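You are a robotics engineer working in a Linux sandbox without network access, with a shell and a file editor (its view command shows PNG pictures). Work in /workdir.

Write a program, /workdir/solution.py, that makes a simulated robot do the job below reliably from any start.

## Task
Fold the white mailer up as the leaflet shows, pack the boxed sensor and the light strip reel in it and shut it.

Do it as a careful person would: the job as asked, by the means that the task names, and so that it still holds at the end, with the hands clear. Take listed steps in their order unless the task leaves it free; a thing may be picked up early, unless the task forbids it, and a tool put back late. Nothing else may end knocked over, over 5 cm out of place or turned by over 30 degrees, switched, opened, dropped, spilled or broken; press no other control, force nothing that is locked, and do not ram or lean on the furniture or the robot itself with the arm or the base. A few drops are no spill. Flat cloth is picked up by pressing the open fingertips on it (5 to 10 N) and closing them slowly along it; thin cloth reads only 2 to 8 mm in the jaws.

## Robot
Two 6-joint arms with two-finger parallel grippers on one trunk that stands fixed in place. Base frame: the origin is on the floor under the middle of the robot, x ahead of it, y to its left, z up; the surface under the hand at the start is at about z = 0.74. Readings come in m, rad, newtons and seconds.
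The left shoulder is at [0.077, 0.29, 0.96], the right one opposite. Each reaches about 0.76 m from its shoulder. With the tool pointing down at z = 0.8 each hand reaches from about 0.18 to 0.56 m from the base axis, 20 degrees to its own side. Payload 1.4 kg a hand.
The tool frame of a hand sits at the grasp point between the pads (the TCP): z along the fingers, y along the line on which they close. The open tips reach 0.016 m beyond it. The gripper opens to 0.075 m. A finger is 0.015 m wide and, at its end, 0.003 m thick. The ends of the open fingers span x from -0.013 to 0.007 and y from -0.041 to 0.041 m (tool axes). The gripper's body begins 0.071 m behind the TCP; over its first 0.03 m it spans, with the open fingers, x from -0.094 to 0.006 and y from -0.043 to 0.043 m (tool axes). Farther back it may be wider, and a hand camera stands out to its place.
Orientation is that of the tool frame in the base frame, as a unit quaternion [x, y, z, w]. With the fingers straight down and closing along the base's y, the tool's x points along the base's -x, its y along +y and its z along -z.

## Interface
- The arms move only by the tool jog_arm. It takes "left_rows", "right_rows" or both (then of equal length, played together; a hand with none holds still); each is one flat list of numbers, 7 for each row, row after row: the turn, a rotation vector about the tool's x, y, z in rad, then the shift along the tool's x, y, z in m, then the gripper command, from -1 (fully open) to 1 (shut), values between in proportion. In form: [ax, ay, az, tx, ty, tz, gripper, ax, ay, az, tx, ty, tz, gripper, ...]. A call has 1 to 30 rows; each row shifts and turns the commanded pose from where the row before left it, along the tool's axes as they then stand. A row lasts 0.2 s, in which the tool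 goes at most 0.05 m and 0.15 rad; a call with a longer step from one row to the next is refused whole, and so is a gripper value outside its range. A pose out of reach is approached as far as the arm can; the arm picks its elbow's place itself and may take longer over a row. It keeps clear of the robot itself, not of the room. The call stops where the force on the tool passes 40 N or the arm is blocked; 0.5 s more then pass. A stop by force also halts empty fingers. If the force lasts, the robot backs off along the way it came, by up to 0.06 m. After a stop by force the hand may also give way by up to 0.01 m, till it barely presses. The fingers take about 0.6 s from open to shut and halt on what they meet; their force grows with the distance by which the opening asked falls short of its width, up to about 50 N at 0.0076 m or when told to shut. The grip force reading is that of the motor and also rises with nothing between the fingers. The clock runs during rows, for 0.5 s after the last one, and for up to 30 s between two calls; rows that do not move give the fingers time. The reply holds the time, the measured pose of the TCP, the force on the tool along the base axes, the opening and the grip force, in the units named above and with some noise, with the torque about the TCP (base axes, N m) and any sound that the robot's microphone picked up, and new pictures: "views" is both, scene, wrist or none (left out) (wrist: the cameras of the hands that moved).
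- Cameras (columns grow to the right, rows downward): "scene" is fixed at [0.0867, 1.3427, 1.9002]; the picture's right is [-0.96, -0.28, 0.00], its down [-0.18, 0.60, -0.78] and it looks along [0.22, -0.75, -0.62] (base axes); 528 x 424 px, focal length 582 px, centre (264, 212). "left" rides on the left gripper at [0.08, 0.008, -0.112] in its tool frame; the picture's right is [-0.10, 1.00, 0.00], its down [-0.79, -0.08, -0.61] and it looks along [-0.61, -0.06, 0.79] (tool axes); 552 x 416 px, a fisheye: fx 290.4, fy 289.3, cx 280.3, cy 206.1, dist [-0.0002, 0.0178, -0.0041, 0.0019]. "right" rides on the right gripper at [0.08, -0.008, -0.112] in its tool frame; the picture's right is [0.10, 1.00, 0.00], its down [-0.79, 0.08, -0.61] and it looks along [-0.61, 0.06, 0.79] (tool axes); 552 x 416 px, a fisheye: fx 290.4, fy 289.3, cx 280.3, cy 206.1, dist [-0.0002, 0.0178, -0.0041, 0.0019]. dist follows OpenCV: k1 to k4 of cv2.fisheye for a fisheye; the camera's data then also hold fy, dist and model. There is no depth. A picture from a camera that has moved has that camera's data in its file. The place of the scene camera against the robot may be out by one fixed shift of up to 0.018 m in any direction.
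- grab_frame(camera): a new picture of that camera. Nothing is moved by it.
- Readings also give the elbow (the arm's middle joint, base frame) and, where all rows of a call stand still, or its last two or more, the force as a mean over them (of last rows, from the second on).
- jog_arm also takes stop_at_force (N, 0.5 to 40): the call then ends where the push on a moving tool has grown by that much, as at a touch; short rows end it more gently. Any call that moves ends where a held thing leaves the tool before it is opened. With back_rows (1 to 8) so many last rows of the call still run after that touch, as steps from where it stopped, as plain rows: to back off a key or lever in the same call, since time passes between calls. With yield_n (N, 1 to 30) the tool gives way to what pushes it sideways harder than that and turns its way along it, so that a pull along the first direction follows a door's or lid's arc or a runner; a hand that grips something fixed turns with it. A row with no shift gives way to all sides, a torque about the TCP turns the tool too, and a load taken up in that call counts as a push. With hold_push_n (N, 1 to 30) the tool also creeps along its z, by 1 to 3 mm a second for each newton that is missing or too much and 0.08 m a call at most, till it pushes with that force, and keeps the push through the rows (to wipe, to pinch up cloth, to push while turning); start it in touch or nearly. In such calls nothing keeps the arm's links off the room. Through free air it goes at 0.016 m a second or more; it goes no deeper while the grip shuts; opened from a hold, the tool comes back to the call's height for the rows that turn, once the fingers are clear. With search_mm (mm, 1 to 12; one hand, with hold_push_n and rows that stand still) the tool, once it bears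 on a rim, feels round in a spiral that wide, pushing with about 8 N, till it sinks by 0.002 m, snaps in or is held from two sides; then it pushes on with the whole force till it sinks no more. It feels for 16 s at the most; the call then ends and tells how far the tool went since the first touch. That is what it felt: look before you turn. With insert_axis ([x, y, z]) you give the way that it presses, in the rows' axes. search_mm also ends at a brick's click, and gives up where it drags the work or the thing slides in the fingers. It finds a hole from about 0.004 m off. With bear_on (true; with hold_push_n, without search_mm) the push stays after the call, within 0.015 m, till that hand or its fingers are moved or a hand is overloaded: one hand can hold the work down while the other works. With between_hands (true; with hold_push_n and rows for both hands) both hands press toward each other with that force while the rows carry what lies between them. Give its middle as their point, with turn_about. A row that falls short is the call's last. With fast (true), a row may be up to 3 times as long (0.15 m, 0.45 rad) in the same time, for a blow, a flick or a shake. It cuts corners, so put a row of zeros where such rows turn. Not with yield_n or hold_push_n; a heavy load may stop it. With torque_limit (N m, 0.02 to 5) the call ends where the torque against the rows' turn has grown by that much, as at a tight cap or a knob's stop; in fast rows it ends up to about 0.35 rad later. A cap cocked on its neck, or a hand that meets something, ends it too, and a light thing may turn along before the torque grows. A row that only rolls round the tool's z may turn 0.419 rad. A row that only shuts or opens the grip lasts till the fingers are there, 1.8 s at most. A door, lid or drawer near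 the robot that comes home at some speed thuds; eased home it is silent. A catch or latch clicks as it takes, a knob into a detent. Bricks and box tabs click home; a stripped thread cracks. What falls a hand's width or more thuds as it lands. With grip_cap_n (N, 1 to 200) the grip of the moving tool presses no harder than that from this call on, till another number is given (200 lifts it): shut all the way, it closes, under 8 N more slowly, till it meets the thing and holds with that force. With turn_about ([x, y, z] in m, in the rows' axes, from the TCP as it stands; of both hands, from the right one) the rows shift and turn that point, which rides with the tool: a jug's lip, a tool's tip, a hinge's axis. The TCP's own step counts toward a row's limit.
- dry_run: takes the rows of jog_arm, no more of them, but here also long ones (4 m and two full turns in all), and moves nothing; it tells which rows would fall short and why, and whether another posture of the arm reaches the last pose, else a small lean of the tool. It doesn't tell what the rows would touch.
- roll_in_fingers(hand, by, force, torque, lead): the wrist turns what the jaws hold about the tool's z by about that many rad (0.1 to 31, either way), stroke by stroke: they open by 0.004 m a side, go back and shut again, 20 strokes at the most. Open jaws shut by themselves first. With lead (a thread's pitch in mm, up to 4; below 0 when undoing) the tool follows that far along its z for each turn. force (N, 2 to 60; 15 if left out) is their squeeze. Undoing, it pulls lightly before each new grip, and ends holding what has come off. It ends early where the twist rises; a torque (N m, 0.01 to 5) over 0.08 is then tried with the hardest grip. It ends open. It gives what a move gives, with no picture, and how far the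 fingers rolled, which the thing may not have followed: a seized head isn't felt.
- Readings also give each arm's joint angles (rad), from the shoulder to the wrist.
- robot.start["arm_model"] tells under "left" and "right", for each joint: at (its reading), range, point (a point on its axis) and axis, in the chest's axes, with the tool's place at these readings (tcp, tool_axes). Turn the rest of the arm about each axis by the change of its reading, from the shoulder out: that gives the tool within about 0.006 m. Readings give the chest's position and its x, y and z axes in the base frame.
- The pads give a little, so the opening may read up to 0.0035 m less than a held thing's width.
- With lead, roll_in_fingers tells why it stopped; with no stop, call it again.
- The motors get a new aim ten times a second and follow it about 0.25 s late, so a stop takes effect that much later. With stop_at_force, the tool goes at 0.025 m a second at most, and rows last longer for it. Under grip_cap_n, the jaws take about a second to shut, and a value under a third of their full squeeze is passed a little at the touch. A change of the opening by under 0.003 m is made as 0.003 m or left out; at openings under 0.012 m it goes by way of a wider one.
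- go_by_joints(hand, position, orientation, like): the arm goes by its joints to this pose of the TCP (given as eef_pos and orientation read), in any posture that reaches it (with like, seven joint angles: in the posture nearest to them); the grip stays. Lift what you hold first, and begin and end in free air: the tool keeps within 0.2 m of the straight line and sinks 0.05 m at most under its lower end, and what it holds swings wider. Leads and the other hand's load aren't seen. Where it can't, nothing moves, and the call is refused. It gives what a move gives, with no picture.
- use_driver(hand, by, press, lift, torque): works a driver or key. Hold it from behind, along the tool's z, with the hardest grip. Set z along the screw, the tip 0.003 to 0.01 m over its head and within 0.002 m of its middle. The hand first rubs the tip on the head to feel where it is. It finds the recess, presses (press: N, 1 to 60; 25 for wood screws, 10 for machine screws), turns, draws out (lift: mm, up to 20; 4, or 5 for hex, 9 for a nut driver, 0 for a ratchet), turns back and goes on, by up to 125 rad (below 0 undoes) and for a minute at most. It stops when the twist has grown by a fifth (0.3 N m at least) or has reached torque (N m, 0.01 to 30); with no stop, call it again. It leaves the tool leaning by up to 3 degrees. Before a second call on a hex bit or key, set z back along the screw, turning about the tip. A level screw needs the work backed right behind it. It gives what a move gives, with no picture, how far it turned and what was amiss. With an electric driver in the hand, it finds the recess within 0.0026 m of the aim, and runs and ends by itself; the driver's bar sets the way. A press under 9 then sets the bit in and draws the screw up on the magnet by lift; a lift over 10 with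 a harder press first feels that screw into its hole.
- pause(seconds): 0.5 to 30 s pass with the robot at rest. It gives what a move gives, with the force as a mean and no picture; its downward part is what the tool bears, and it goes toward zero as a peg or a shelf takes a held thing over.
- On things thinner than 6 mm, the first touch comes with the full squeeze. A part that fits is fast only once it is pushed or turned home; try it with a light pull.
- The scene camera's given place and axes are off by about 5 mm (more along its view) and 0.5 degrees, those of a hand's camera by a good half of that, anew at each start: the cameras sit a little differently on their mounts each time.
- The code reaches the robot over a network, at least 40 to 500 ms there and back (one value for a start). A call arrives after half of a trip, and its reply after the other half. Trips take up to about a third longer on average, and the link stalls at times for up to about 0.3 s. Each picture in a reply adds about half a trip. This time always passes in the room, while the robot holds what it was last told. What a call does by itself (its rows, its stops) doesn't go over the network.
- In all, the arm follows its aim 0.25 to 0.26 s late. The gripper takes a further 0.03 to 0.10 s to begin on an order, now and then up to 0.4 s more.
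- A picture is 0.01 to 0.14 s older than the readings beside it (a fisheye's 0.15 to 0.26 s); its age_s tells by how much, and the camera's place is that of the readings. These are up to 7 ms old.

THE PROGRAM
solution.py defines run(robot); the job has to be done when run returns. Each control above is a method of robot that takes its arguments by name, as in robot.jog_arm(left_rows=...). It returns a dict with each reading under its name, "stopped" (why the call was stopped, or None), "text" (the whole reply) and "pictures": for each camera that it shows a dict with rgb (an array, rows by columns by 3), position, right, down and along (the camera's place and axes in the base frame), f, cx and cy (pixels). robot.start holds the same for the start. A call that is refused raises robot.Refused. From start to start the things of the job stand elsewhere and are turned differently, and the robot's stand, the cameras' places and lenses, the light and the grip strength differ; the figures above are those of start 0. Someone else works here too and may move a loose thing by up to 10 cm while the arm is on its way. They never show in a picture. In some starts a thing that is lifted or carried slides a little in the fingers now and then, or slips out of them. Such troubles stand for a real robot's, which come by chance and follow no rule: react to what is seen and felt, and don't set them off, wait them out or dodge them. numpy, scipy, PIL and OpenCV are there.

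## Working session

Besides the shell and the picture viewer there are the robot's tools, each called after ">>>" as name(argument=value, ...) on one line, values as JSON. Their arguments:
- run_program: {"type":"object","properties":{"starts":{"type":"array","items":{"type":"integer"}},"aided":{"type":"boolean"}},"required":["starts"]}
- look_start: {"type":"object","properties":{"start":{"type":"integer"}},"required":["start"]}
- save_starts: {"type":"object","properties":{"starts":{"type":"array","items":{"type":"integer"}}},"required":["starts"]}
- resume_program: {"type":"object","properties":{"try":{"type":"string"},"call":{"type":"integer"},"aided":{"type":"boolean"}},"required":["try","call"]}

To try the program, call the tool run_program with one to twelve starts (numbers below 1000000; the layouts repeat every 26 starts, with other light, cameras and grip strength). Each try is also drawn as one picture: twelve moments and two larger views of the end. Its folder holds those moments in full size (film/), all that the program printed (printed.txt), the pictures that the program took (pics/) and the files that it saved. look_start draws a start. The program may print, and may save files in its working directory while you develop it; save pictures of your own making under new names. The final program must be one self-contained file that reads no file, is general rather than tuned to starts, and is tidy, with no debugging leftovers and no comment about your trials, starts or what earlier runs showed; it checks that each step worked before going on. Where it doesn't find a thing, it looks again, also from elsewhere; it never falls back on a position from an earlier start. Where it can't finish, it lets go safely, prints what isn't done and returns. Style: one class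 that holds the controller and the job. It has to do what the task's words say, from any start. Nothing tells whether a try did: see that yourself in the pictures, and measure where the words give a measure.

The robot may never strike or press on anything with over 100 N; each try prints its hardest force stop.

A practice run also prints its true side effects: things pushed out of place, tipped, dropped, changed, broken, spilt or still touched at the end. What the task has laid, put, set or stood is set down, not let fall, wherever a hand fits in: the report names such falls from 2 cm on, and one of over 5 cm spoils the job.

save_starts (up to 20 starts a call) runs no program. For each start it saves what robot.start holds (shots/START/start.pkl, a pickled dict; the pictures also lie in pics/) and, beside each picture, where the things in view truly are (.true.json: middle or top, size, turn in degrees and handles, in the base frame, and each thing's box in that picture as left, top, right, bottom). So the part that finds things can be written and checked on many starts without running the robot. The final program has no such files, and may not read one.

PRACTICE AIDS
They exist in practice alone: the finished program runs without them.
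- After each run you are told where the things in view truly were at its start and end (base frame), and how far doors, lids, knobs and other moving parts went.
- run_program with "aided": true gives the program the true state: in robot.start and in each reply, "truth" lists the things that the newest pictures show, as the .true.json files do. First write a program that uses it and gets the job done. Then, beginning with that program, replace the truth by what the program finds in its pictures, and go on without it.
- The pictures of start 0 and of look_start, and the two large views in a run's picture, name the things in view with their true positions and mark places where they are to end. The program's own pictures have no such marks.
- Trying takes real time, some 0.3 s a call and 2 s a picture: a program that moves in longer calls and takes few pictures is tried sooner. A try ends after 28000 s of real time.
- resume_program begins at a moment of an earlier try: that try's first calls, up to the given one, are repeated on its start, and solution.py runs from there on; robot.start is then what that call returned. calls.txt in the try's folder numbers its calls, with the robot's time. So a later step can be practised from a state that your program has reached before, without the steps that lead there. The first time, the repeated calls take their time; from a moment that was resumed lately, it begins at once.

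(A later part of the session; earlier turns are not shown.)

>>> run_program(starts=[0,3], aided=true)

```text
start 0: the program ran to its end; ended at 1088 s after 612 calls; force stops 0; side effects: kit mailer right side is still touched; kit mailer right inner is still touched; picture: runs/081_start0/film.png
truly, at the start (base frame, m): white mailer middle [0.457, 0.024, 0.741], turned -88.0 degrees; boxed sensor middle [0.363, 0.357, 0.749], turned 161.0 degrees; white mailer inside top [0.461, 0.024, 0.743], turned -88.0 degrees; light strip reel middle [0.363, -0.216, 0.748], turned 54.0 degrees; white mailer left front ear middle [0.366, 0.135, 0.741], turned to -0.0 degrees (shut 90.0, open 0.0); white mailer front wall middle [0.369, 0.02, 0.741], turned to 0.0 degrees (shut 90.0, open 0.0); white mailer left outer wall middle [0.452, 0.148, 0.741], turned to -0.0 degrees (shut 90.0, open 0.0); white mailer left wall top middle [0.451, 0.183, 0.741], turned to 0.0 degrees (shut 90.0, open 0.0); white mailer left inner wall middle [0.449, 0.218, 0.741], turned to 0.0 degrees (shut 90.0, open 0.0); white mailer left back ear middle [0.539, 0.142, 0.741], turned to 0.0 degrees (shut 90.0, open 0.0); white mailer right front ear middle [0.375, -0.095, 0.741], turned to -0.0 degrees (shut 90.0, open 0.0); white mailer back wall middle [0.545, 0.027, 0.741], turned to -0.0 degrees (shut 90.0, open 0.0); white mailer right outer wall middle [0.462, -0.101, 0.741], turned to -0.0 degrees (shut 90.0, open 0.0); white mailer right wall top middle [0.463, -0.136, 0.741], turned to 0.0 degrees (shut 90.0, open 0.0); white mailer left lid wing middle [0.628, 0.136, 0.741], turned to 0.0 degrees (shut 90.0, open 0.0); white mailer right back ear middle [0.548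, -0.088, 0.741], turned to 0.0 degrees (shut 90.0, open 0.0)
truly, at the end (base frame, m): white mailer middle [0.442, -0.021, 0.742], turned -94.0 degrees; boxed sensor middle [0.363, 0.357, 0.749], turned 161.0 degrees; light strip reel middle [0.371, -0.361, 0.748], turned -6.0 degrees; white mailer right front ear middle [0.405, -0.109, 0.771], turned to 89.8 degrees (shut 90.0, open 0.0); white mailer right wall top middle [0.436, -0.111, 0.805], turned to 84.8 degrees (shut 90.0, open 0.0); white mailer right inner wall middle [0.436, -0.108, 0.774], turned to 95.6 degrees (shut 90.0, open 0.0); white mailer right outer wall middle [0.435, -0.114, 0.773], turned to 90.3 degrees (shut 90.0, open 0.0); white mailer front wall middle [0.387, -0.017, 0.773], turned to 91.2 degrees (shut 90.0, open 0.0); white mailer right lid wing middle [0.491, -0.131, 0.86], turned to 0.0 degrees (shut 90.0, open 0.0); white mailer back wall middle [0.498, -0.026, 0.773], turned to 90.8 degrees (shut 90.0, open 0.0); white mailer lid middle [0.499, -0.026, 0.86], turned to -2.0 degrees (shut 90.0, open 0.0); white mailer left wall top middle [0.451, 0.102, 0.801], turned to 16.5 degrees (shut 90.0, open 0.0); white mailer left outer wall middle [0.45, 0.086, 0.77], turned to 62.1 degrees (shut 90.0, open 0.0); white mailer left inner wall middle [0.449, 0.073, 0.813], turned to 84.5 degrees (shut 90.0, open 0.0); white mailer left lid wing middle [0.504, 0.079, 0.86], turned to 6.1 degrees (shut 90.0, open 0.0); white mailer left front ear middle [0.418, 0.071, 0.771], turned to 88.2 degrees (shut 90.0, open 0.0)
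truly, parts that move: white mailer left front ear turns from 90 (shut) to 0 (open) degrees: -0 at the start, -76.9 to 153.9 on the way, 88.2 at the end; white mailer front wall turns from 90 (shut) to 0 (open) degrees: 0 at the start, 0 to 160.7 on the way, 91.2 at the end; white mailer left outer wall turns from 90 (shut) to 0 (open) degrees: -0 at the start, -0.5 to 90.4 on the way, 62.1 at the end; white mailer left wall top turns from 90 (shut) to 0 (open) degrees: 0 at the start, -14.9 to 99 on the way, 16.5 at the end; white mailer left inner wall turns from 90 (shut) to 0 (open) degrees: 0 at the start, 0 to 130.3 on the way, 84.5 at the end; white mailer left back ear turns from 90 (shut) to 0 (open) degrees: 0 at the start, -6.7 to 147 on the way, 88 at the end; white mailer right front ear turns from 90 (shut) to 0 (open) degrees: -0 at the start, -76.9 to 155.4 on the way, 89.8 at the end; white mailer back wall turns from 90 (shut) to 0 (open) degrees: -0 at the start, -0 to 90.9 on the way, 90.8 at the end
8(78)! Li=48(101)! Ri=95(90)! | 413 -7 0.9 d [11  9] 0.1
   pressed [-14.5  86.2  58.6] [51.6 55.9 63.3]
  #73 LLOOKFAIL Lt=58(89)! Li=48(90)! Rt=85(80)! Ri=95(90)! | 412 -6 0.4 d [12  8] 0.6
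  #74 Llook Lbe=85(90)! Li=48(84)! Rt=85(80)! Ri=95(90)! | 412 -5 0.3 d [12  7] 0.7
   !! 518 ['stopped in row 2 (left hand): the held thing left the tool; the commanded pose is now the measured one']
   !! 521 ['stopped in row 4 (left hand): the held thing left the tool; the commanded pose is now the measured one']
   squeezed 8.6 [-12.6  79.7   6.9] [ 90.4  59.1 120.5]
   leant 11.9 [-14.8  87.9   4. ] [ 90.4  61.2 118.4]
   open 25.6 [-12.9  91.3   6.7] [ 90.1  60.8 116.2]
  #75 LLOOKFAIL F=91 Lo=52(90)! Lt=28(78)! Li=68(101)! Rt=86(80)! Ri=95(90)! | 412 -5 0.3 d [16  4] -1.3
  #76 LLOOKFAIL B=90 Lo=46(90)! Lt=28(78)! Li=68(101)! Rt=86(79)! Ri=95(90)! | 416 -9 -0.9 d [12  8] 0.9
  #77 Llook Rt=86(78)! Ri=95(90)! | 415 -8 -0.9 d [13  7] 0.9
   !! 552 ['stopped in row 1 (left hand): the arm was blocked; the commanded pose is now the measured one']
   squeezed 36.7 [22.5 55.9 59.4] [ 82.6 -11.9 129.1]
   eased 25.9 [22.1 79.6 62.3] [ 81.7  -9.7 129. ]
   leant 27.4 [20.5 71.  58.3] [ 85.1   8.  115.8]
   !! 560 ["left hand out of reach, approached as far as the arm can: row 1 (row 1: the arm can't take that pose from this posture; short by 0.0 m and 0.07 rad)"]
   open 26.3 [23.9 73.6 61.8] [ 83.9  21.2 107.7]
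  #78 Llook Lo=55(90)! Lt=17(78)! Li=79(101)! Lw=10 Rfe=90(85)! Rt=85(76)! Ri=95(90)! | 424 -18 -3.8 d [15  4] 0.8
   pressed [-17.6  89.9  53.3] [50.8 26.4 94. ]
  #79 LLOOKFAIL Lt=17(89)! Li=80(90)! Rfe=90(85)! Rt=85(75)! Ri=95(90)! | 426 -22 -3.4 d [13  8] 0.4
  #80 Llook Rfe=90(85)! Rt=85(75)! Ri=95(90)! | 425 -21 -3.5 d [13  8] 0.5
   !! 589 ['stopped in row 2 (left hand): the held thing left the tool; the commanded pose is now the measured one']
   squeezed 41.0 [13.5 53.6 52.9] [ 85.2  -7.8 123.8]
   eased 35.8 [15.6 78.6 68.1] [ 85.9  -9.4 126.3]
   leant 37.1 [11.8 71.  54. ] [ 85.    3.9 116.6]
   open 29.0 [14.  75.9 55.9] [ 85.    9.5 120.9]
  #81 LLOOKFAIL Lbe=88 Lo=63(90)! Lt=16(78)! Li=87(101)! Lw=6(11)! Rfe=90(85)! Rt=85(75)! Ri=96(90)! | 425 -21 -3.5 d [18  2] -0.5
  #82 LLOOKFAIL Lt=16(78)! Li=86(101)! Rfe=90(84)! Rt=85(75)! Ri=96(90)! | 429 -25 -4.8 d [13  7] 0.8
  #83 Llook Li=85(108)! Rfe=90(84)! Rt=85(76)! Ri=96(90)! | 428 -25 -4.9 d [14  7] 0.9
UNFINISHED the tabs of the left side do not click home
  #86 peek  | 428 -25 -4.9 d [14  8] 0.9

start 3: the program ran to its end; ended at 1149 s after 689 calls; force stops 0; side effects: none; picture: runs/081_start3/film.png
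truly, at the start (base frame, m): white mailer middle [0.401, -0.038, 0.741], turned -79.0 degrees; boxed sensor middle [0.419, 0.33, 0.749], turned 76.0 degrees; white mailer inside top [0.405, -0.037, 0.743], turned -79.0 degrees; light strip reel middle [0.519, -0.44, 0.748], turned -3.0 degrees; white mailer left front ear middle [0.295, 0.059, 0.741], turned to -0.0 degrees (shut 90.0, open 0.0); white mailer left wall top middle [0.372, 0.119, 0.741], turned to 0.0 degrees (shut 90.0, open 0.0); white mailer left outer wall middle [0.378, 0.085, 0.741], turned to -0.0 degrees (shut 90.0, open 0.0); white mailer left inner wall middle [0.365, 0.153, 0.741], turned to 0.0 degrees (shut 90.0, open 0.0); white mailer left back ear middle [0.465, 0.091, 0.741], turned to 0.0 degrees (shut 90.0, open 0.0); white mailer front wall middle [0.315, -0.054, 0.741], turned to 0.0 degrees (shut 90.0, open 0.0); white mailer right front ear middle [0.337, -0.167, 0.741], turned to -0.0 degrees (shut 90.0, open 0.0); white mailer back wall middle [0.487, -0.022, 0.741], turned to -0.0 degrees (shut 90.0, open 0.0); white mailer right outer wall middle [0.424, -0.161, 0.741], turned to -0.0 degrees (shut 90.0, open 0.0); white mailer right wall top middle [0.43, -0.195, 0.741], turned to 0.0 degrees (shut 90.0, open 0.0); white mailer right inner wall middle [0.436, -0.229, 0.741], turned to 0.0 degrees (shut 90.0, open 0.0); white mailer left lid wing middle [0.553, 0.098, 0.741], turned to 0.0 degrees (shut 90.0, open 0.0)
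truly, at the end (base frame, m): white mailer left wall top middle [0.387, 0.097, 0.804], turned to 93.0 degrees (shut 90.0, open 0.0); white mailer right wall top middle [0.403, -0.082, 0.805], turned to 79.7 degrees (shut 90.0, open 0.0); white mailer left outer wall middle [0.387, 0.101, 0.773], turned to 89.6 degrees (shut 90.0, open 0.0); white mailer left inner wall middle [0.387, 0.094, 0.773], turned to 86.4 degrees (shut 90.0, open 0.0); white mailer left lid wing middle [0.389, 0.087, 0.779], turned to 95.8 degrees (shut 90.0, open 0.0); white mailer right outer wall middle [0.403, -0.086, 0.773], turned to 89.6 degrees (shut 90.0, open 0.0); white mailer right inner wall middle [0.402, -0.079, 0.775], turned to 99.5 degrees (shut 90.0, open 0.0); white mailer lid middle [0.395, 0.008, 0.802], turned to 91.4 degrees (shut 90.0, open 0.0); white mailer front wall middle [0.338, 0.003, 0.773], turned to 89.3 degrees (shut 90.0, open 0.0); white mailer tuck flap middle [0.341, 0.003, 0.772], turned to 88.2 degrees (shut 90.0, open 0.0); white mailer back wall middle [0.451, 0.012, 0.773], turned to 91.0 degrees (shut 90.0, open 0.0)
truly, parts that move: white mailer left front ear turns from 90 (shut) to 0 (open) degrees: -0 at the start, -76.2 to 156.8 on the way, 89.5 at the end; white mailer left wall top turns from 90 (shut) to 0 (open) degrees: 0 at the start, 0 to 98.1 on the way, 93 at the end; white mailer left outer wall turns from 90 (shut) to 0 (open) degrees: -0 at the start, -0.3 to 90.4 on the way, 89.6 at the end; white mailer left inner wall turns from 90 (shut) to 0 (open) degrees: 0 at the start, 0 to 105.5 on the way, 86.4 at the end; white mailer left back ear turns from 90 (shut) to 0 (open) degrees: 0 at the start, -6.2 to 154.5 on the way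, 89.5 at the end; white mailer front wall turns from 90 (shut) to 0 (open) degrees: 0 at the start, 0 to 160.5 on the way, 89.3 at the end; white mailer right front ear turns from 90 (shut) to 0 (open) degrees: -0 at the start, -76.2 to 157.5 on the way, 89.5 at the end; white mailer back wall turns from 90 (shut) to 0 (open) degrees: -0 at the start, -0 to 91.2 on the way, 91 at the end
83)! Ri=98(90)! | 403 -6 -2.4 d [2 2] 0.4
   gap 8.9
  #81 Llook Lfe=90(81)! Li=86(91)! Rfe=90(83)! Rt=81(73)! Ri=99(90)! | 401 -7 -2.2 d [4 3] 0.2
   gap 2.1
   peak [ 90.5  55.9 163.5]
  #82 peek B=85 LID=-26 TUCK=109 | 401 -7 -2.2 d [4 2] 0.2
  #83 LLOOKFAIL B=90 LID=-8 Lfe=90(81)! Li=86(91)! Rfe=90(83)! Rt=81(72)! Ri=100(90)! | 404 -7 -3.1 d [2 1] 0.1
  #84 Llook TUCK=58 Lfe=90(81)! Li=86(91)! Rfe=90(83)! Rt=81(69)! Ri=100(90)! | 403 -11 -3.0 d [2 5] -0.0
  #85 Llook Lfe=90(82)! Li=86(91)! Rfe=90(83)! Rt=81(69)! Ri=100(90)! | 403 -11 -3.1 d [2 5] 0.1
  #86 Llook Lt=94(79)! Rfe=90(83)! Rt=81(69)! Ri=100(90)! | 405 -10 -3.2 d [1 5] 0.2
   swung [-2.7 -0.  -0.6]
  #87 peek LID=-4 Lw=127 | 405 -10 -3.2 d [1 4] 0.2
   creased 5.4 [ 58.3  54.  122.2]
  #88 peek LID=6 Lw=172 | 405 -10 -3.2 d [3 3] -0.8
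  #89 Llook LID=0 Lt=94(79)! Lw=97 Rfe=90(83)! Rt=81(64)! Ri=100(90)! | 406 -15 -4.0 d [2 7] -0.0
== CK fold_flaps(-1) 605 1010.5
  #90 Llook Lfe=90(83)! Lt=94(79)! Li=86(91)! Rt=80(66)! | 404 -12 -3.3 d [3 4] 0.3
   gap 8.9
  #91 Rlook Lfe=90(83)! Lt=94(76)! Li=86(91)! Ri=100(90)! | 407 -2 -1.2 d [3 2] 1.2
  #92 Rlook Lfe=90(83)! Lt=94(76)! Li=86(91)! Ri=100(90)! | 407 -1 -0.9 d [3 2] 0.9
  #93 Rlook Lfe=90(83)! Lt=94(76)! Li=86(91)! Rt=80(67)! | 407 0 -0.6 d [3 1] 0.6
   swung [-2.1  1.5 -0.2]
  #94 peek Rw=121 | 407 0 -0.6 d [3 3] 0.6 tilt 1
   creased 5.3 [ 60.7 -52.2 123.1]
  #95 peek LID=7 Rw=172 | 407 0 -0.6 d [5 4] 1.6 tilt 1
  #96 Rlook LID=1 Lfe=90(83)! Lt=94(71)! Li=86(91)! Rt=80(67)! Rw=97 | 409 5 0.4 d [2 0] 0.6 tilt 1
  #97 Rlook Lfe=90(83)! Lt=93(67)! Li=86(91)! Rfe=90(81)! Rt=80(67)! Ri=100(90)! | 405 4 0.9 d [3 3] 0.1
  #98 Llook Lfe=90(82)! Lt=93(67)! Li=86(91)! Rfe=90(81)! Rt=80(67)! Ri=100(90)! | 406 4 0.9 d [2 3] 0.1
== CK lower_lid(1) 652 1096.7
   lowered 44.7
  #99 peek LID=72 TUCK=118 | 406 4 0.9 d [9 1] 0.1
   pushed [2.6 0.3 1.6]
  #100 peek LID=76 TUCK=101 | 406 4 0.9 d [-9  6] 4.1
   pushed [ 9.8 -4.1 12.4]
  #101 peek LID=86 TUCK=94 | 406 4 0.9 d [-11   7] 4.1
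   pushed [ 6.5 -4.5  7.8]
  #102 peek LID=91 TUCK=88 | 406 4 0.9 d [-11   7] 4.1
   pushed [ 6.9 -5.1  3.6]
  #103 peek  | 406 4 0.9 d [-11   7] 4.1
   pressed [12.  -9.4 11.7]
  #104 peek  | 406 4 0.9 d [-11   7] 4.1
  #105 Llook LID=91(81)! Lfe=90(82)! Lt=93(68)! Li=86(91)! Rfe=90(82)! Rt=80(55)! Ri=100(90)! Rw=96(101)! | 395 6 5.0 d [0 5] -0.0
  #106 Rlook LID=91(81)! Lfe=90(82)! Lt=93(61)! Li=86(91)! Rfe=90(82)! Rt=80(55)! Ri=100(89)! Rw=96(101)! | 395 7 5.0 d [0 4] 0.0
```

```bash
cd /workdir; ls -la --time-style=full-iso runs/081_start0 runs/081_start3 | cut -c24-; ls -la --time-style=full-iso ck | sort -k6,7 | tail -24 | cut -c30-; cut -c1-150 runs/081_start0/printed.txt | head -170
```

```text
nt     4096 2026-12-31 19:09:19.773241761 +0000 .
nt     4096 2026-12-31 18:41:45.301181292 +0000 ..
nt    12449 1970-01-01 00:00:00.000000000 +0000 calls.txt
nt     4096 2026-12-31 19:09:19.709241759 +0000 film
nt  1366279 1970-01-01 00:00:00.000000000 +0000 film.png
nt    12288 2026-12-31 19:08:39.378924198 +0000 pics
nt     8247 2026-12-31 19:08:39.421240287 +0000 printed.txt
nt 65539228 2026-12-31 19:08:39.465240288 +0000 shots.pkl
nt   103060 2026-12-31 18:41:45.307572604 +0000 solution.py



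nt     4096 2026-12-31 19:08:06.753239093 +0000 .
nt     4096 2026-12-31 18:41:45.301181292 +0000 ..
nt    14020 1970-01-01 00:00:00.000000000 +0000 calls.txt
nt     4096 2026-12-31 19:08:06.569239086 +0000 film
nt  1315508 1970-01-01 00:00:00.000000000 +0000 film.png
nt    12288 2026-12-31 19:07:37.585927301 +0000 pics
nt     8573 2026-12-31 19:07:38.101238045 +0000 printed.txt
nt 80702023 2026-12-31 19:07:44.717238287 +0000 shots.pkl
nt   103060 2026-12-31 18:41:44.733660349 +0000 solution.py
532 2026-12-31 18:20:36.961134935 +0000 814.30_0.3852.pkl
880 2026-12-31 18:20:46.844803525 +0000 825.40_0.4116.pkl
590 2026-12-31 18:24:11.885206963 +0000 866.20_0.3202.pkl
096 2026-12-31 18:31:30.033158804 +0000 ..
211 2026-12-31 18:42:11.304954345 +0000 24.40_0.3236.pkl
211 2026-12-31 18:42:13.893708391 +0000 26.60_0.3252.pkl
671 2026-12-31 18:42:41.468298577 +0000 58.40_0.3839.pkl
757 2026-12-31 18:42:45.212533024 +0000 64.60_0.3094.pkl
259 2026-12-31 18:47:17.947009898 +0000 298.60_0.4088.pkl
704 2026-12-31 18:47:22.383245273 +0000 301.70_0.4135.pkl
398 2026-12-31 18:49:46.393382989 +0000 432.40_0.3705.pkl
627 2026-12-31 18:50:05.110633584 +0000 459.80_0.3719.pkl
348 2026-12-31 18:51:37.485126088 +0000 531.10_0.3664.pkl
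842 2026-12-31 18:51:49.074222467 +0000 530.10_0.3734.pkl
849 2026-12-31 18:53:12.631123987 +0000 608.60_0.3607.pkl
103 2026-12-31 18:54:48.949209933 +0000 680.60_0.3779.pkl
813 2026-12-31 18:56:22.667096170 +0000 718.50_0.4089.pkl
924 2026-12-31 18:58:13.900698510 +0000 795.20_0.4153.pkl
256 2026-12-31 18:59:28.157768824 +0000 819.20_0.3963.pkl
141 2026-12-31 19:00:03.789849760 +0000 857.10_0.3291.pkl
813 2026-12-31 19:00:43.162006003 +0000 896.20_0.3013.pkl
976 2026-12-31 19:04:30.001231170 +0000 1010.50_0.4531.pkl
237 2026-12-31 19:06:47.437236194 +0000 1096.70_0.3956.pkl
096 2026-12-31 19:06:47.437236194 +0000 .
   table 272.0 716.0 [352.  354.   -0.3] [ 348. -216.    0.]
== CK make_room('sensor') 13 26.6
== make_room('reel')
   spotted [ 348. -216.    0.] [ 344. -218.    0.]
   taken 54.7 [ 4.   0.7 15.8]
  #9 peek  | 442 22 1.9 d [15  4] 0.1
   down [ -97.5 -378.8    4. ] [-3.4  0.6  9.9] 54.7
  #10 peek  | 442 22 1.9 d [15  4] 0.1
   !! 28 ["right hand out of reach, approached as far as the arm can: row 1 (row 1: the arm can't take that pose from this posture; short by 0.0 m and
== CK fold_front 33 64.6
   drag 1.37 1.0 [  0 190   0] [   0 -190    0]
   expected [404.3   2.3] -0.04
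  #12 Llook  | 407 2 0.0 d [16  6] 1.0
  #13 Rlook  | 408 4 0.5 d [15  5] 0.5
  #14 Rlook  | 408 3 0.3 d [15  6] 0.7
   gap 59.8 [-83.1 -81.6   2. ] -1.2 0.84
   gap 55.1 [-82.7 -78.6  -1. ] [-2.7 -2.9 22.4]
  #15 peek Rfe=51 | 408 3 0.3 d [15  4] 0.7
  #16 Rlook Rfe=23 | 407 1 0.3 d [15  6] 0.7
  #17 Llook  | 406 2 0.4 d [16  5] 0.6
   land 0.81 [-2.8 -1.4  9.8]
   hover [ -93.1 -155.3    1.4] [ 0.1 -0.6 -1.7]
   gap 2.3 [-94. -99.  12.]
   peak [ -58.2 -105.1   37. ]
  #18 peek F=60 Rfe=30 | 406 2 0.4 d [19  4] 1.6 tilt 1
  #19 Rlook F=29 Rfe=24 | 410 1 1.9 d [15  4] 0.1
   peak [-13.4 -56.4  11. ]
  #20 peek F=161 Lfe=-77 Rfe=-77 | 410 1 1.9 d [19  4] 2.1
  #21 RLOOKFAIL F=93 Lfe=-42 Rfe=-42 | 415 2 3.6 d [14  3] 0.4
  #22 Rlook  | 414 1 3.9 d [15  4] 0.1
   drag 1.19 1.0 [  0 137   0] [   0 -137    0]
   expected [401.8   0. ] -0.1
  #23 Llook  | 399 -2 0.7 d [17  6] 0.3
  #24 Rlook  | 401 -1 0.9 d [15  5] 0.1
  #25 Rlook  | 401 -1 0.9 d [15  4] 0.1
   gap 70.0 [   0.4 -150.6    2. ] 1.26 0.71
   gap 64.3 [   1.4 -148.2   -2.3] [-0.6 -2.8 20.9]
  #26 peek Rt=8 Ri=44 | 401 -1 0.9 d [15  3] 0.1
  #27 Rlook Rt=1 Ri=19 | 401 -0 0.8 d [15  4] 0.2
  #28 Llook  | 401 -1 0.9 d [15  5] 0.1
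   gap 69.1 [  1.9 153.    2. ] 0.45 0.7
   gap 63.5 [  2.8 151.7  -3. ] [-2.   3.4 23.7]
  #29 peek Lt=8 Li=44 | 401 -1 0.9 d [15  6] 0.1
  #30 Llook Lt=1 Li=18 | 402 -0 1.1 d [14  5] -0.1
== CK fold_back 164 301.7
  #31 Llook  | 402 -1 1.0 d [14  6] 0.0
   gap 61.9 [166.5  76.8   2. ] -1.2 0.74
   gap 50.0 [171.   76.1  -8.5] [ 0.8  2.8 19.9]
  #32 peek Lw=44 | 402 -1 1.0 d [15  6] 1.0
  #33 Llook Lw=17 | 400 -4 1.1 d [12  5] 0.9
  #34 Rlook  | 399 -4 1.1 d [13  6] 0.9
   land 2.09 [-5.7  1.   8.2]
   hover [186.9 149.6   3. ] [-0.9 -0.3 -1.2]
   !! 205 ['stopped in row 4 (left hand): the held thing left the tool; the commanded pose is now the measured one']
  #35 Rlook B=40 Lw=22(16)! | 387 -9 0.0 d [18  5] 1.0 tilt 3
   peak
  #36 peek B=139 Lbe=-5 Lw=-2 Rbe=-6 | 387 -9 0.0 d [14  5] 2.0
   !! 226 ['stopped in row 4 (left hand): the held thing left the tool; the commanded pose is now the measured one']
  #37 LLOOKFAIL B=80 Lbe=-1 Lw=7 Rbe=-1 | 385 -10 1.9 d [16  6] 1.1
  #38 Llook  | 386 -12 1.9 d [16  8] 1.1
== CK fold_ears(-1) 237 432.4
  #39 Llook  | 385 -12 1.9 d [16  7] 1.1
  #40 Rlook  | 388 -10 1.8 d [13  4] 1.2
   peak
  #41 peek B=64 Rbe=161 | 388 -10 1.8 d [6 3] -1.8
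  #42 Rlook Rbe=86 | 379 -10 -0.4 d [15  4] 0.4
   gap 0.0
   peak
  #43 peek F=88 | 379 -10 -0.4 d [16  4] 0.4
  #44 Rlook  | 381 -11 -0.7 d [14  4] 0.7
   gap 2.3
   peak
  #45 peek Rfe=155 | 381 -11 -0.7 d [8 3] -1.3
  #46 Rlook F=92 Rfe=87 Rbe=83 | 376 -11 -2.5 d [13  3] 0.5
== CK fold_ears(1) 289 530.1
  #47 Rlook  | 376 -12 -2.2 d [13  5] 0.2
  #48 Llook  | 376 -15 -1.9 d [13  7] -0.1
   peak
  #49 peek Lbe=147 | 376 -15 -1.9 d [14  7] -0.1
  #50 Llook Lbe=78 | 374 -15 -2.1 d [16  8] 0.1
   gap 0.0
   peak
  #51 peek F=87 | 374 -15 -2.1 d [16  8] 0.1
  #52 Llook  | 375 -15 -2.3 d [15  8] 0.3
   gap 3.4
   peak
  #53 peek Lfe=154 | 375 -15 -2.3 d [13  8] 1.3
  #54 LLOOKFAIL F=92 Lfe=86 | 374 -15 -1.0 d [14  7] 0.0
  #55 LLOOKFAIL  | 376 -15 -1.2 d [12  8] 0.2
  #56 Llook Lfe=86(1)! | 376 -12 -1.8 d [12  4] 0.8
   gap 0.0
   peak
  #57 peek F=82 Lfe=150 | 376 -12 -1.8 d [12  4] 0.8
  #58 LLOOKFAIL F=82(94)! Lfe=88 | 373 -14 -1.3 d [15  8] 0.3
  #59 LLOOKFAIL  | 375 -15 -1.1 d [13  8] 0.1
  #60 Llook  | 378 -14 -1.2 d [10  7] 0.2
== CK fold_side(-1) 361 680.6
   drag 1.19 1.0 [  0 137   0] [   0 -137    0]
   expected [408.2  -2.1] 0.06
  #61 Llook  | 405 -5 -0.4 d [14 10] 0.4
  #62 Rlook  | 407 -2 -0.2 d [12  7] 0.2
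  #63 Llook  | 406 -2 -0.2 d [13  7] 0.2
   gap 2.3
  #64 Rlook B=81 Lbe=93 | 403 -3 -0.9 d [13  5] -0.1
   land 1.22 [-0.  -3.2  9.5]
   hover [  -4.2 -235.5    0.8] [ 2.3 -0.9 -0.8]
   peak
  #65 peek Lbe=95 Rbe=88 Ro=84 | 403 -3 -0.9 d [11  7] -2.1
  #66 Rlook  | 402 -0 -3.8 d [12  5] 0.8
   squeezed 8.8 [ -9.5 -80.2  14.2] [ 89.9  70.8 109.3]
   leant 9.7 [-12.  -88.4  11.3] [ 90.4  76.7 103.6]
   !! 419 ["right hand out of reach, approached as far as the arm can: row 1 (row 1: the arm can't take that pose from this posture; short by 0.0 m an
   open 25.7 [-10.7 -88.2  14.6] [ 89.7  76.2 102.9]
  #67 Rlook B=84 Rfe=90 Ro=90 Rt=76 Ri=103 | 404 1 -4.9 d [10  6] 0.9
   !! 427 ['heard: click, click']
   pressed [-18.5 -91.3  56.3] [90.4 85.5 94. ]
== CK fold_side(1) 434 795.2
  #68 Rlook F=88 B=88 Rt=85 Ri=94 | 405 -0 -4.8 d [12  5] -0.2
   gap 8.8
  #69 Llook Ri=95(90)! | 408 -5 0.4 d [13  8] 0.6
   land 0.35 [-2.3  0.5  9.3]
   hover [ -3.4 234.5   1.3] [ 0.2 -0.7 -0.8]
   peak
  #70 peek Lbe=89 Lo=85 | 408 -5 0.4 d [15  6] 0.6
  #71 Llook Ri=95(90)! | 410 -7 0.3 d [13  8] 0.7
   squeezed 22.7 [-3.3 75.2 24.3] [89.6 98.6 61.7]
   eased 21.4 [-2.  84.8 29.1] [89.1 94.9 67.2]
   leant 21.8 [-4.5 85.8 23. ] [90.4 86.  77.8]
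   !! 489 ["left hand out of reach, approached as far as the arm can: row 1 (row 1: the arm can't take that pose from this posture; short by 0.0 m and
   open 26.5 [-1.3 86.3 27.8] [88.6 78.2 83.2]
  #72 Llook Lbe=85(90)! Lo=52(90)! Lt=58(78)! Li=48(101)! Ri=95(90)! | 413 -7 0.9 d [11  9] 0.1
   pressed [-14.5  86.2  58.6] [51.6 55.9 63.3]
  #73 LLOOKFAIL Lt=58(89)! Li=48(90)! Rt=85(80)! Ri=95(90)! | 412 -6 0.4 d [12  8] 0.6
  #74 Llook Lbe=85(90)! Li=48(84)! Rt=85(80)! Ri=95(90)! | 412 -5 0.3 d [12  7] 0.7
   !! 518 ['stopped in row 2 (left hand): the held thing left the tool; the commanded pose is now the measured one']
   !! 521 ['stopped in row 4 (left hand): the held thing left the tool; the commanded pose is now the measured one']
   squeezed 8.6 [-12.6  79.7   6.9] [ 90.4  59.1 120.5]
   leant 11.9 [-14.8  87.9   4. ] [ 90.4  61.2 118.4]
   open 25.6 [-12.9  91.3   6.7] [ 90.1  60.8 116.2]
  #75 LLOOKFAIL F=91 Lo=52(90)! Lt=28(78)! Li=68(101)! Rt=86(80)! Ri=95(90)! | 412 -5 0.3 d [16  4] -1.3
  #76 LLOOKFAIL B=90 Lo=46(90)! Lt=28(78)! Li=68(101)! Rt=86(79)! Ri=95(90)! | 416 -9 -0.9 d [12  8] 0.9
  #77 Llook Rt=86(78)! Ri=95(90)! | 415 -8 -0.9 d [13  7] 0.9
   !! 552 ['stopped in row 1 (left hand): the arm was blocked; the commanded pose is now the measured one']
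   squeezed 36.7 [22.5 55.9 59.4] [ 82.6 -11.9 129.1]
   eased 25.9 [22.1 79.6 62.3] [ 81.7  -9.7 129. ]
   leant 27.4 [20.5 71.  58.3] [ 85.1   8.  115.8]
   !! 560 ["left hand out of reach, approached as far as the arm can: row 1 (row 1: the arm can't take that pose from this posture; short by 0.0 m and
   open 26.3 [23.9 73.6 61.8] [ 83.9  21.2 107.7]
  #78 Llook Lo=55(90)! Lt=17(78)! Li=79(101)! Lw=10 Rfe=90(85)! Rt=85(76)! Ri=95(90)! | 424 -18 -3.8 d [15  4] 0.8
   pressed [-17.6  89.9  53.3] [50.8 26.4 94. ]
  #79 LLOOKFAIL Lt=17(89)! Li=80(90)! Rfe=90(85)! Rt=85(75)! Ri=95(90)! | 426 -22 -3.4 d [13  8] 0.4
  #80 Llook Rfe=90(85)! Rt=85(75)! Ri=95(90)! | 425 -21 -3.5 d [13  8] 0.5
   !! 589 ['stopped in row 2 (left hand): the held thing left the tool; the commanded pose is now the measured one']
   squeezed 41.0 [13.5 53.6 52.9] [ 85.2  -7.8 123.8]
   eased 35.8 [15.6 78.6 68.1] [ 85.9  -9.4 126.3]
   leant 37.1 [11.8 71.  54. ] [ 85.    3.9 116.6]
   open 29.0 [14.  75.9 55.9] [ 85.    9.5 120.9]
  #81 LLOOKFAIL Lbe=88 Lo=63(90)! Lt=16(78)! Li=87(101)! Lw=6(11)! Rfe=90(85)! Rt=85(75)! Ri=96(90)! | 425 -21 -3.5 d [18  2] -0.5
  #82 LLOOKFAIL Lt=16(78)! Li=86(101)! Rfe=90(84)! Rt=85(75)! Ri=96(90)! | 429 -25 -4.8 d [13  7] 0.8
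  #83 Llook Li=85(108)! Rfe=90(84)! Rt=85(76)! Ri=96(90)! | 428 -25 -4.9 d [14  7] 0.9
UNFINISHED the tabs of the left side do not click home
  #86 peek  | 428 -25 -4.9 d [14  8] 0.9
```

```bash
cd /workdir; ls; wc -l src/*; cat dev/mk.sh; cat src/a_head.py
```

```text
ck
dev
old
pics
runs
shots
solution.py
src
start0
   234 src/a_head.py
   462 src/b_core.py
   337 src/c_job.py
   350 src/d_fold.py
   125 src/e_lid.py
   199 src/f_pack.py
    46 src/g_run.py
    89 src/z_dev.py
  1842 total
#!/bin/bash
cd /workdir; cat - > /tmp/exp.py; cat src/a_head.py src/b_core.py src/c_job.py src/d_fold.py src/e_lid.py src/f_pack.py src/g_run.py src/z_dev.py /tmp/exp.py > solution.py; [ "$1" = - ] || python3 dev/mock.py "$@"
"""Folds the white mailer, packs the boxed sensor and the light strip reel, and shuts it.

Lengths are in mm, forces in N. A hand is named by its side: +1 left, -1 right.
The mailer frame sits on the table under the middle of the mailer's floor, with x toward the lid.
"""
import re

import cv2
import numpy as np
from scipy.spatial.transform import Rotation

HAND = {1: "left", -1: "right"}
TABLE = 740.0
TRUNK_FRONT, TRUNK_TOP = 155.0, 860.0
X, Y, Z = np.eye(3)

# Arm: joint ranges, joint stiffness (N mm / rad), link lengths, and the lag of a joint moving down / up.
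LIMITS = np.array([[-2.583, 3.019], [-1.536, 2.059], [0.035, 3.054], [-1.536, 1.536], [0.035, 3.107], [-2.059, 2.059]])
STIFFNESS = np.array([80e3, 80e3, 80e3, 10e3, 10e3, 10e3])
UPPER_ARM, FOREARM, FOREARM_BEND = 264.0, np.hypot(245, 60), np.arctan2(60, 245)
LAG = np.array([[-6, -16, -22, -15, -13, -12], [6, 22, 10, 15, 13, 12]]) / 1000
BACKLASH = np.array([2, 1, 0.6, 3, 3, 4.5]) / 1000
TIP = np.array([1.0, 0.0, 16.0])

# Blank: panel -> (parent, point on its crease, direction from the crease to its free edge, outline).
# An outline starts and ends on the crease. Panels come in pairs where the name has a side.
CARD = 3.0
MIDDLE_PANELS = {
    "floor": (None, (0, 0), (1, 0), [(-56.5, 0), (-56.5, 93.2), (56.5, 93.2), (56.5, 0)]),
    "front": ("floor", (-56.5, 0), (-1, 0), [(-56.5, 0), (-56.5, 90), (-119, 90), (-119, 10.5), (-113.5, 9), (-108.5, 0)]),
    "back": ("floor", (56.5, 0), (1, 0), [(56.5, 0), (56.5, 90), (119.8, 90), (119.8, 0)]),
    "lid": ("back", (119.8, 0), (1, 0), [(119.8, 0), (119.8, 82), (229.5, 82), (229.5, 0)]),
    "tuck": ("lid", (229.5, 0), (1, 0), [(229.5, 0), (229.5, 77.5), (268, 77.5), (277, 75), (284, 68.5), (286.5, 59.5), (286.5, 0)]),
}
SIDE_PANELS = {
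    "front ear": ("front", (0, 90), [(-59.5, 90), (-59.5, 138), (-62, 141.5), (-101, 141.5), (-114.5, 118), (-117.5, 90)]),
    "back ear": ("back", (0, 90), [(59.5, 90), (59.5, 138), (62, 141.5), (101, 141.5), (114.5, 118), (117.5, 90)]),
    "outer": ("floor", (0, 93.2), [(-57.5, 93.2), (-57.5, 156.2), (57.5, 156.2), (57.5, 93.2)]),
    "top": ("outer", (0, 156.2), [(-53.5, 156.2), (-53.5, 163.1), (53.5, 163.1), (53.5, 156.2)]),
    "inner": ("top", (0, 163.1), [(-53.2, 163.1), (-50.5, 223.5), (-41, 223.5), (-40, 225.5), (-20, 225.5), (-19, 223.5),
                                  (19, 223.5), (20, 225.5), (40, 225.5), (41, 223.5), (50.5, 223.5), (53.2, 163.1)]),
    "wing": ("lid", (0, 82), [(121.5, 82), (127, 100), (137, 114), (150, 126), (168, 136), (205, 136), (221, 82)]),
}

# Places well inside the blank's outline by which it can be slid, while it is flat and once its front wall stands.
FLAT_GRIPS = [(x, s * y, 0) for s in HAND for x, y in
              [(0, 190), (0, 130), (0, 45), (-88, 110), (-88, 50), (88, 110), (88, 45), (180, 100), (180, 40), (255, 45)]]
SIDE_GRIPS = [(0, s * 137, 0) for s in HAND]

# Flaps whose fold is started by a pinch: place on the free edge, the tool's tilt, its opening, and how far it lifts.
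STARTED = {("front ear", -1): ((-82, -141.5, 0), 6, 66, 42), ("wing", 1): ((176, 136, 0), 40, 66, 44),
           ("inner", -1): ((0, -223.5, 0), 0, 75, 45), ("inner", 1): ((0, 223.5, 0), 0, 75, 45)}

# What is packed: height, width across the jaws, reach from its middle, and the y of its place in the mailer.
ITEMS = {"sensor": dict(height=19, width=50, radius=47, slot=34), "reel": dict(height=17, width=56, radius=28, slot=-34)}
CARRY_TILT = 32
ROLL_X, ROLL_TILT = -8, 25


def turn(vector):
    """Rotation matrix of a rotation vector."""
    return Rotation.from_rotvec(vector).as_matrix()


def rotvec(matrix):
    return Rotation.from_matrix(matrix).as_rotvec()


def about(axis, degrees):
    return turn(np.asarray(axis, float) * np.radians(degrees))


def wrapped(radians):
    return (radians + np.pi) % (2 * np.pi) - np.pi


def unit(v):
    return v / np.maximum(np.linalg.norm(v, axis=-1, keepdims=True), 1e-9)


def tool(heading, tilt=0.0, lean=0.0):
    """Tool axes: down, then tilted to point along its heading, then with its body leant toward +y."""
    return about(X, -lean) @ about(Z, heading) @ about(Y, -tilt) @ np.diag([-1.0, 1.0, -1.0])


def lowest_edge(axes):
    """The point of the fingertips that meets a level surface first, in the tool frame."""
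    return TIP - 6 * X * np.sign(axes[2, 0]) * (abs(axes[2, 0]) > 0.05)


def forward(s, q):
    """TCP, tool axes, and a point on and the direction of each joint axis."""
    points = np.array([[60, 0, 960], [80, 0, 960], [80, 0, 1224], [325, 0, 1284], [325, 0, 1210], [325, 0, 1170]]) + 300.0 * s * Y
    axes = np.array([-s * Z, Y, Y, Y, s * X, s * Z])
    turns = turn(axes * (q - np.pi / 2 * np.array([0, 0, 1, 1, 1, 0]))[:, None])
    rot, shift = np.eye(3), np.zeros(3)
    for i, step in enumerate(turns):
        point = points[i].copy()
        points[i], axes[i] = rot @ point + shift, rot @ axes[i]
        shift, rot = rot @ (point - step @ point) + shift, rot @ step
    return rot @ [281, 300 * s, 1043.7] + shift, rot @ np.diag([-1.0, 1.0, -1.0]), points, axes


def inverse(s, tcp, axes):
    """Joint angles for a tool pose, and their least distance from a limit (below 0: out of reach)."""
    wrist = tcp - 166.3 * axes[:, 2] - 44 * axes[:, 0] - [60, 300 * s, 960]
    azimuth = np.arctan2(wrist[1], wrist[0])
    local = turn(-azimuth * Z) @ axes
    side = np.arcsin(np.clip(local[1, 2], -1, 1))
    pitch = np.arctan2(-local[0, 2], -local[2, 2])
    out, up = np.hypot(wrist[0], wrist[1]) - 20 + 74.1 * np.sin(pitch), wrist[2] + 74.1 * np.cos(pitch)
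    cosine = (out ** 2 + up ** 2 - UPPER_ARM ** 2 - FOREARM ** 2) / (2 * UPPER_ARM * FOREARM)
    elbow = np.arccos(np.clip(cosine, -1, 1))
    shoulder = np.arctan2(out, up) - np.arctan2(FOREARM * np.sin(elbow), UPPER_ARM + FOREARM * np.cos(elbow))
    rest = (turn(pitch * Y) @ turn(side * X)).T @ local
    q = np.array([-s * azimuth, shoulder, elbow + FOREARM_BEND, pitch + np.pi - shoulder - elbow - FOREARM_BEND,
                  np.pi / 2 + s * side, s * np.arctan2(-rest[1, 0], -rest[0, 0])])
    return q, min((q - LIMITS[:, 0]).min(), (LIMITS[:, 1] - q).min(), elbow - 0.2 if cosine < 1 else 0.8 - cosine)


def hand_parts(gap):
    """Corners of the convex parts of a hand in the tool frame: two fingers, body, camera and wrist."""
    def block(xs, ys, zs):
        return np.array([(x, y, z) for x in xs for y in ys for z in zs], float)

    parts = []
    for side in (1, -1):
        near = [(16, -5, 3), (0, -13, 4.5), (-16, -30, 9.5)]
        far = [(-16, -30, 9.5), (-55, -94, 29)]
        for sections in (near, far):
            parts.append(np.vstack([block((x, 7), (side * gap / 2, side * (gap / 2 + t)), (z,)) for z, x, t in sections]))
    return parts + [block((-94, 7), (-55, 55), (-55, -105)), block((0, 105), (-22, 22), (-105, -145)),
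                    block((-80, -8), (-38, 38), (-105, -205))]


def build_blank():
    """Names, parents, creases and outlines of all panels, parents first."""
    panels = {}
    for name, (parent, point, outward, half) in MIDDLE_PANELS.items():
        outline = [p for p in half if p[1]] + [p for p in half[-1:] if name == "front"] + [(x, -y) for x, y in half[::-1] if y]
        panels[name] = (parent, point, outward, outline)
    for s in HAND:
        for name, (parent, point, outline) in SIDE_PANELS.items():
            parent = (parent, s) if parent in SIDE_PANELS else parent
            panels[name, s] = (parent, (0, s * point[1]), (0, s), [(x, s * y) for x, y in outline])
    names = list(panels)
    parents = [names.index(p[0]) if p[0] else -1 for p in panels.values()]
    pivots = np.array([[*p[1], 0] for p in panels.values()], float)
    axes = np.cross([[*p[2], 0] for p in panels.values()], Z)
    return names, parents, pivots, axes, [np.array(p[3], float) for p in panels.values()]


PANELS, PARENT, PIVOT, CREASE, OUTLINE = build_blank()


def draw_blank():
    """Picture of the flat blank at 1 px/mm around pixel (300, 300) that holds each panel's index, or -1."""
    labels = np.full((600, 600), -1, np.int16)
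    for k, outline in enumerate(OUTLINE):
        cv2.fillPoly(labels, [np.round((outline[:, ::-1] + 300) * 16).astype(np.int32)], k, shift=4)
    return labels


LABELS = draw_blank()


def sample_edges(step=5.0):
    """Points along all panel edges of the flat blank: place, outward normal, panel, and whether the edge is cut."""
    rows = []
    for k, outline in enumerate(OUTLINE):
        sense = np.sign(cv2.contourArea(outline.astype(np.float32), oriented=True))
        for a, b in zip(outline, np.roll(outline, -1, axis=0)):
            length = np.linalg.norm(b - a)
            normal = sense * np.array([b[1] - a[1], a[0] - b[0]]) / length
            count = int(length / step)
            for p in a + (b - a) * (np.arange(count)[:, None] + 0.5) / max(count, 1):
                beyond = LABELS[tuple(np.round(p + 2 * normal + 300).astype(int))]
                joined = beyond >= 0 and (PARENT[k] == beyond or PARENT[beyond] == k)
                rows.append([*p, 0, *normal, 0, k, not joined])
    rows = np.array(rows)
    return rows[:, :3], rows[:, 3:6], rows[:, 6].astype(int), rows[:, 7] > 0


EDGE_POINT, EDGE_NORMAL, EDGE_PANEL, EDGE_CUT = sample_edges()
MOVED_BY = np.eye(len(PANELS), dtype=bool)
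for _k, _parent in enumerate(PARENT[1:], 1):
    MOVED_BY[_k] |= MOVED_BY[_parent]

# Layout of the estimated state. It starts with the mailer's x, y; then comes one angle for each panel (the floor's
# is the mailer's heading); then for each arm the joint offsets, their share that holds only near the last posture,
# the sag of the joints under gravity, the shift and turn of the arm's stand and of its camera, and the lens's errors.
ANGLE = {name: 2 + k for k, name in enumerate(PANELS)}
POSE = [0, 1, 2]
OFFSET, WOBBLE, SAG, STAND, MOUNT = (np.arange(6) + 6 * i for i in range(5))
JOINTS, LENS = np.arange(24), np.arange(30, 33)
ARM_SPREAD = np.r_[[0.015] * 3, [0.035] * 3, [0.002] * 3, [0.004] * 3, 1e-6, 2e-5, 2e-5, 4e-5, 4e-5, 1e-6,
                   2, 2, 3, 0.006, 0.015, 0.003, [3.5] * 3, [0.005] * 3, 0.006, 1, 2]
ARM = {s: 2 + len(PANELS) + len(ARM_SPREAD) * i for i, s in enumerate(HAND)}
STATE_SIZE = 2 + len(PANELS) + 2 * len(ARM_SPREAD)


def place_panels(state):
    """Rotation and shift that take each panel from the flat blank to the base frame."""
    steps = turn(CREASE * state[2:2 + len(PANELS), None])
    rots, shifts = [turn(state[2] * Z)], [np.array([state[0], state[1], TABLE + CARD / 2])]
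    for k, parent in enumerate(PARENT[1:], 1):
        rots.append(rots[parent] @ steps[k])
        shifts.append(shifts[parent] + rots[parent] @ (PIVOT[k] - steps[k] @ PIVOT[k]))
    return np.array(rots), np.array(shifts)


def nearest_card(rots, shifts, eye, points):
    """For rays from the eye through the points: where they first meet card (1 is at the point, inf nowhere)."""
    origin = np.einsum("kji,kj->ki", rots, eye - shifts)[:, None]
    ray = (points - eye) @ rots
    along = -origin[..., 2] / np.where(abs(ray[..., 2]) < 1e-6, 1e-6, ray[..., 2])
    at = np.clip(origin[..., :2] + along[..., None] * ray[..., :2] + 300.5, 0, 599).astype(int)
    hit = (LABELS[at[..., 0], at[..., 1]] == np.arange(len(PANELS))[:, None]) & (along > 0)
    return np.where(hit, along, np.inf).min(0)


def project(lens, eye, axes, points):
    """Pixels of base frame points in a fisheye picture."""
    local = (points - eye) @ axes
    radius = np.hypot(local[..., 0], local[..., 1]) + 1e-9
    angle = np.arctan2(radius, local[..., 2])
    scale = angle * np.polyval([*lens["dist"][::-1], 1], np.minimum(angle, 1.4) ** 2) / radius
    return local[..., :2] * scale[..., None] * lens["focus"] + lens["centre"]


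def pick(image, pixels):
    """Interpolated values of an image at a two-dimensional array of pixels."""
    return cv2.remap(image, pixels.astype(np.float32), None, cv2.INTER_LINEAR, borderMode=cv2.BORDER_REPLICATE)
```

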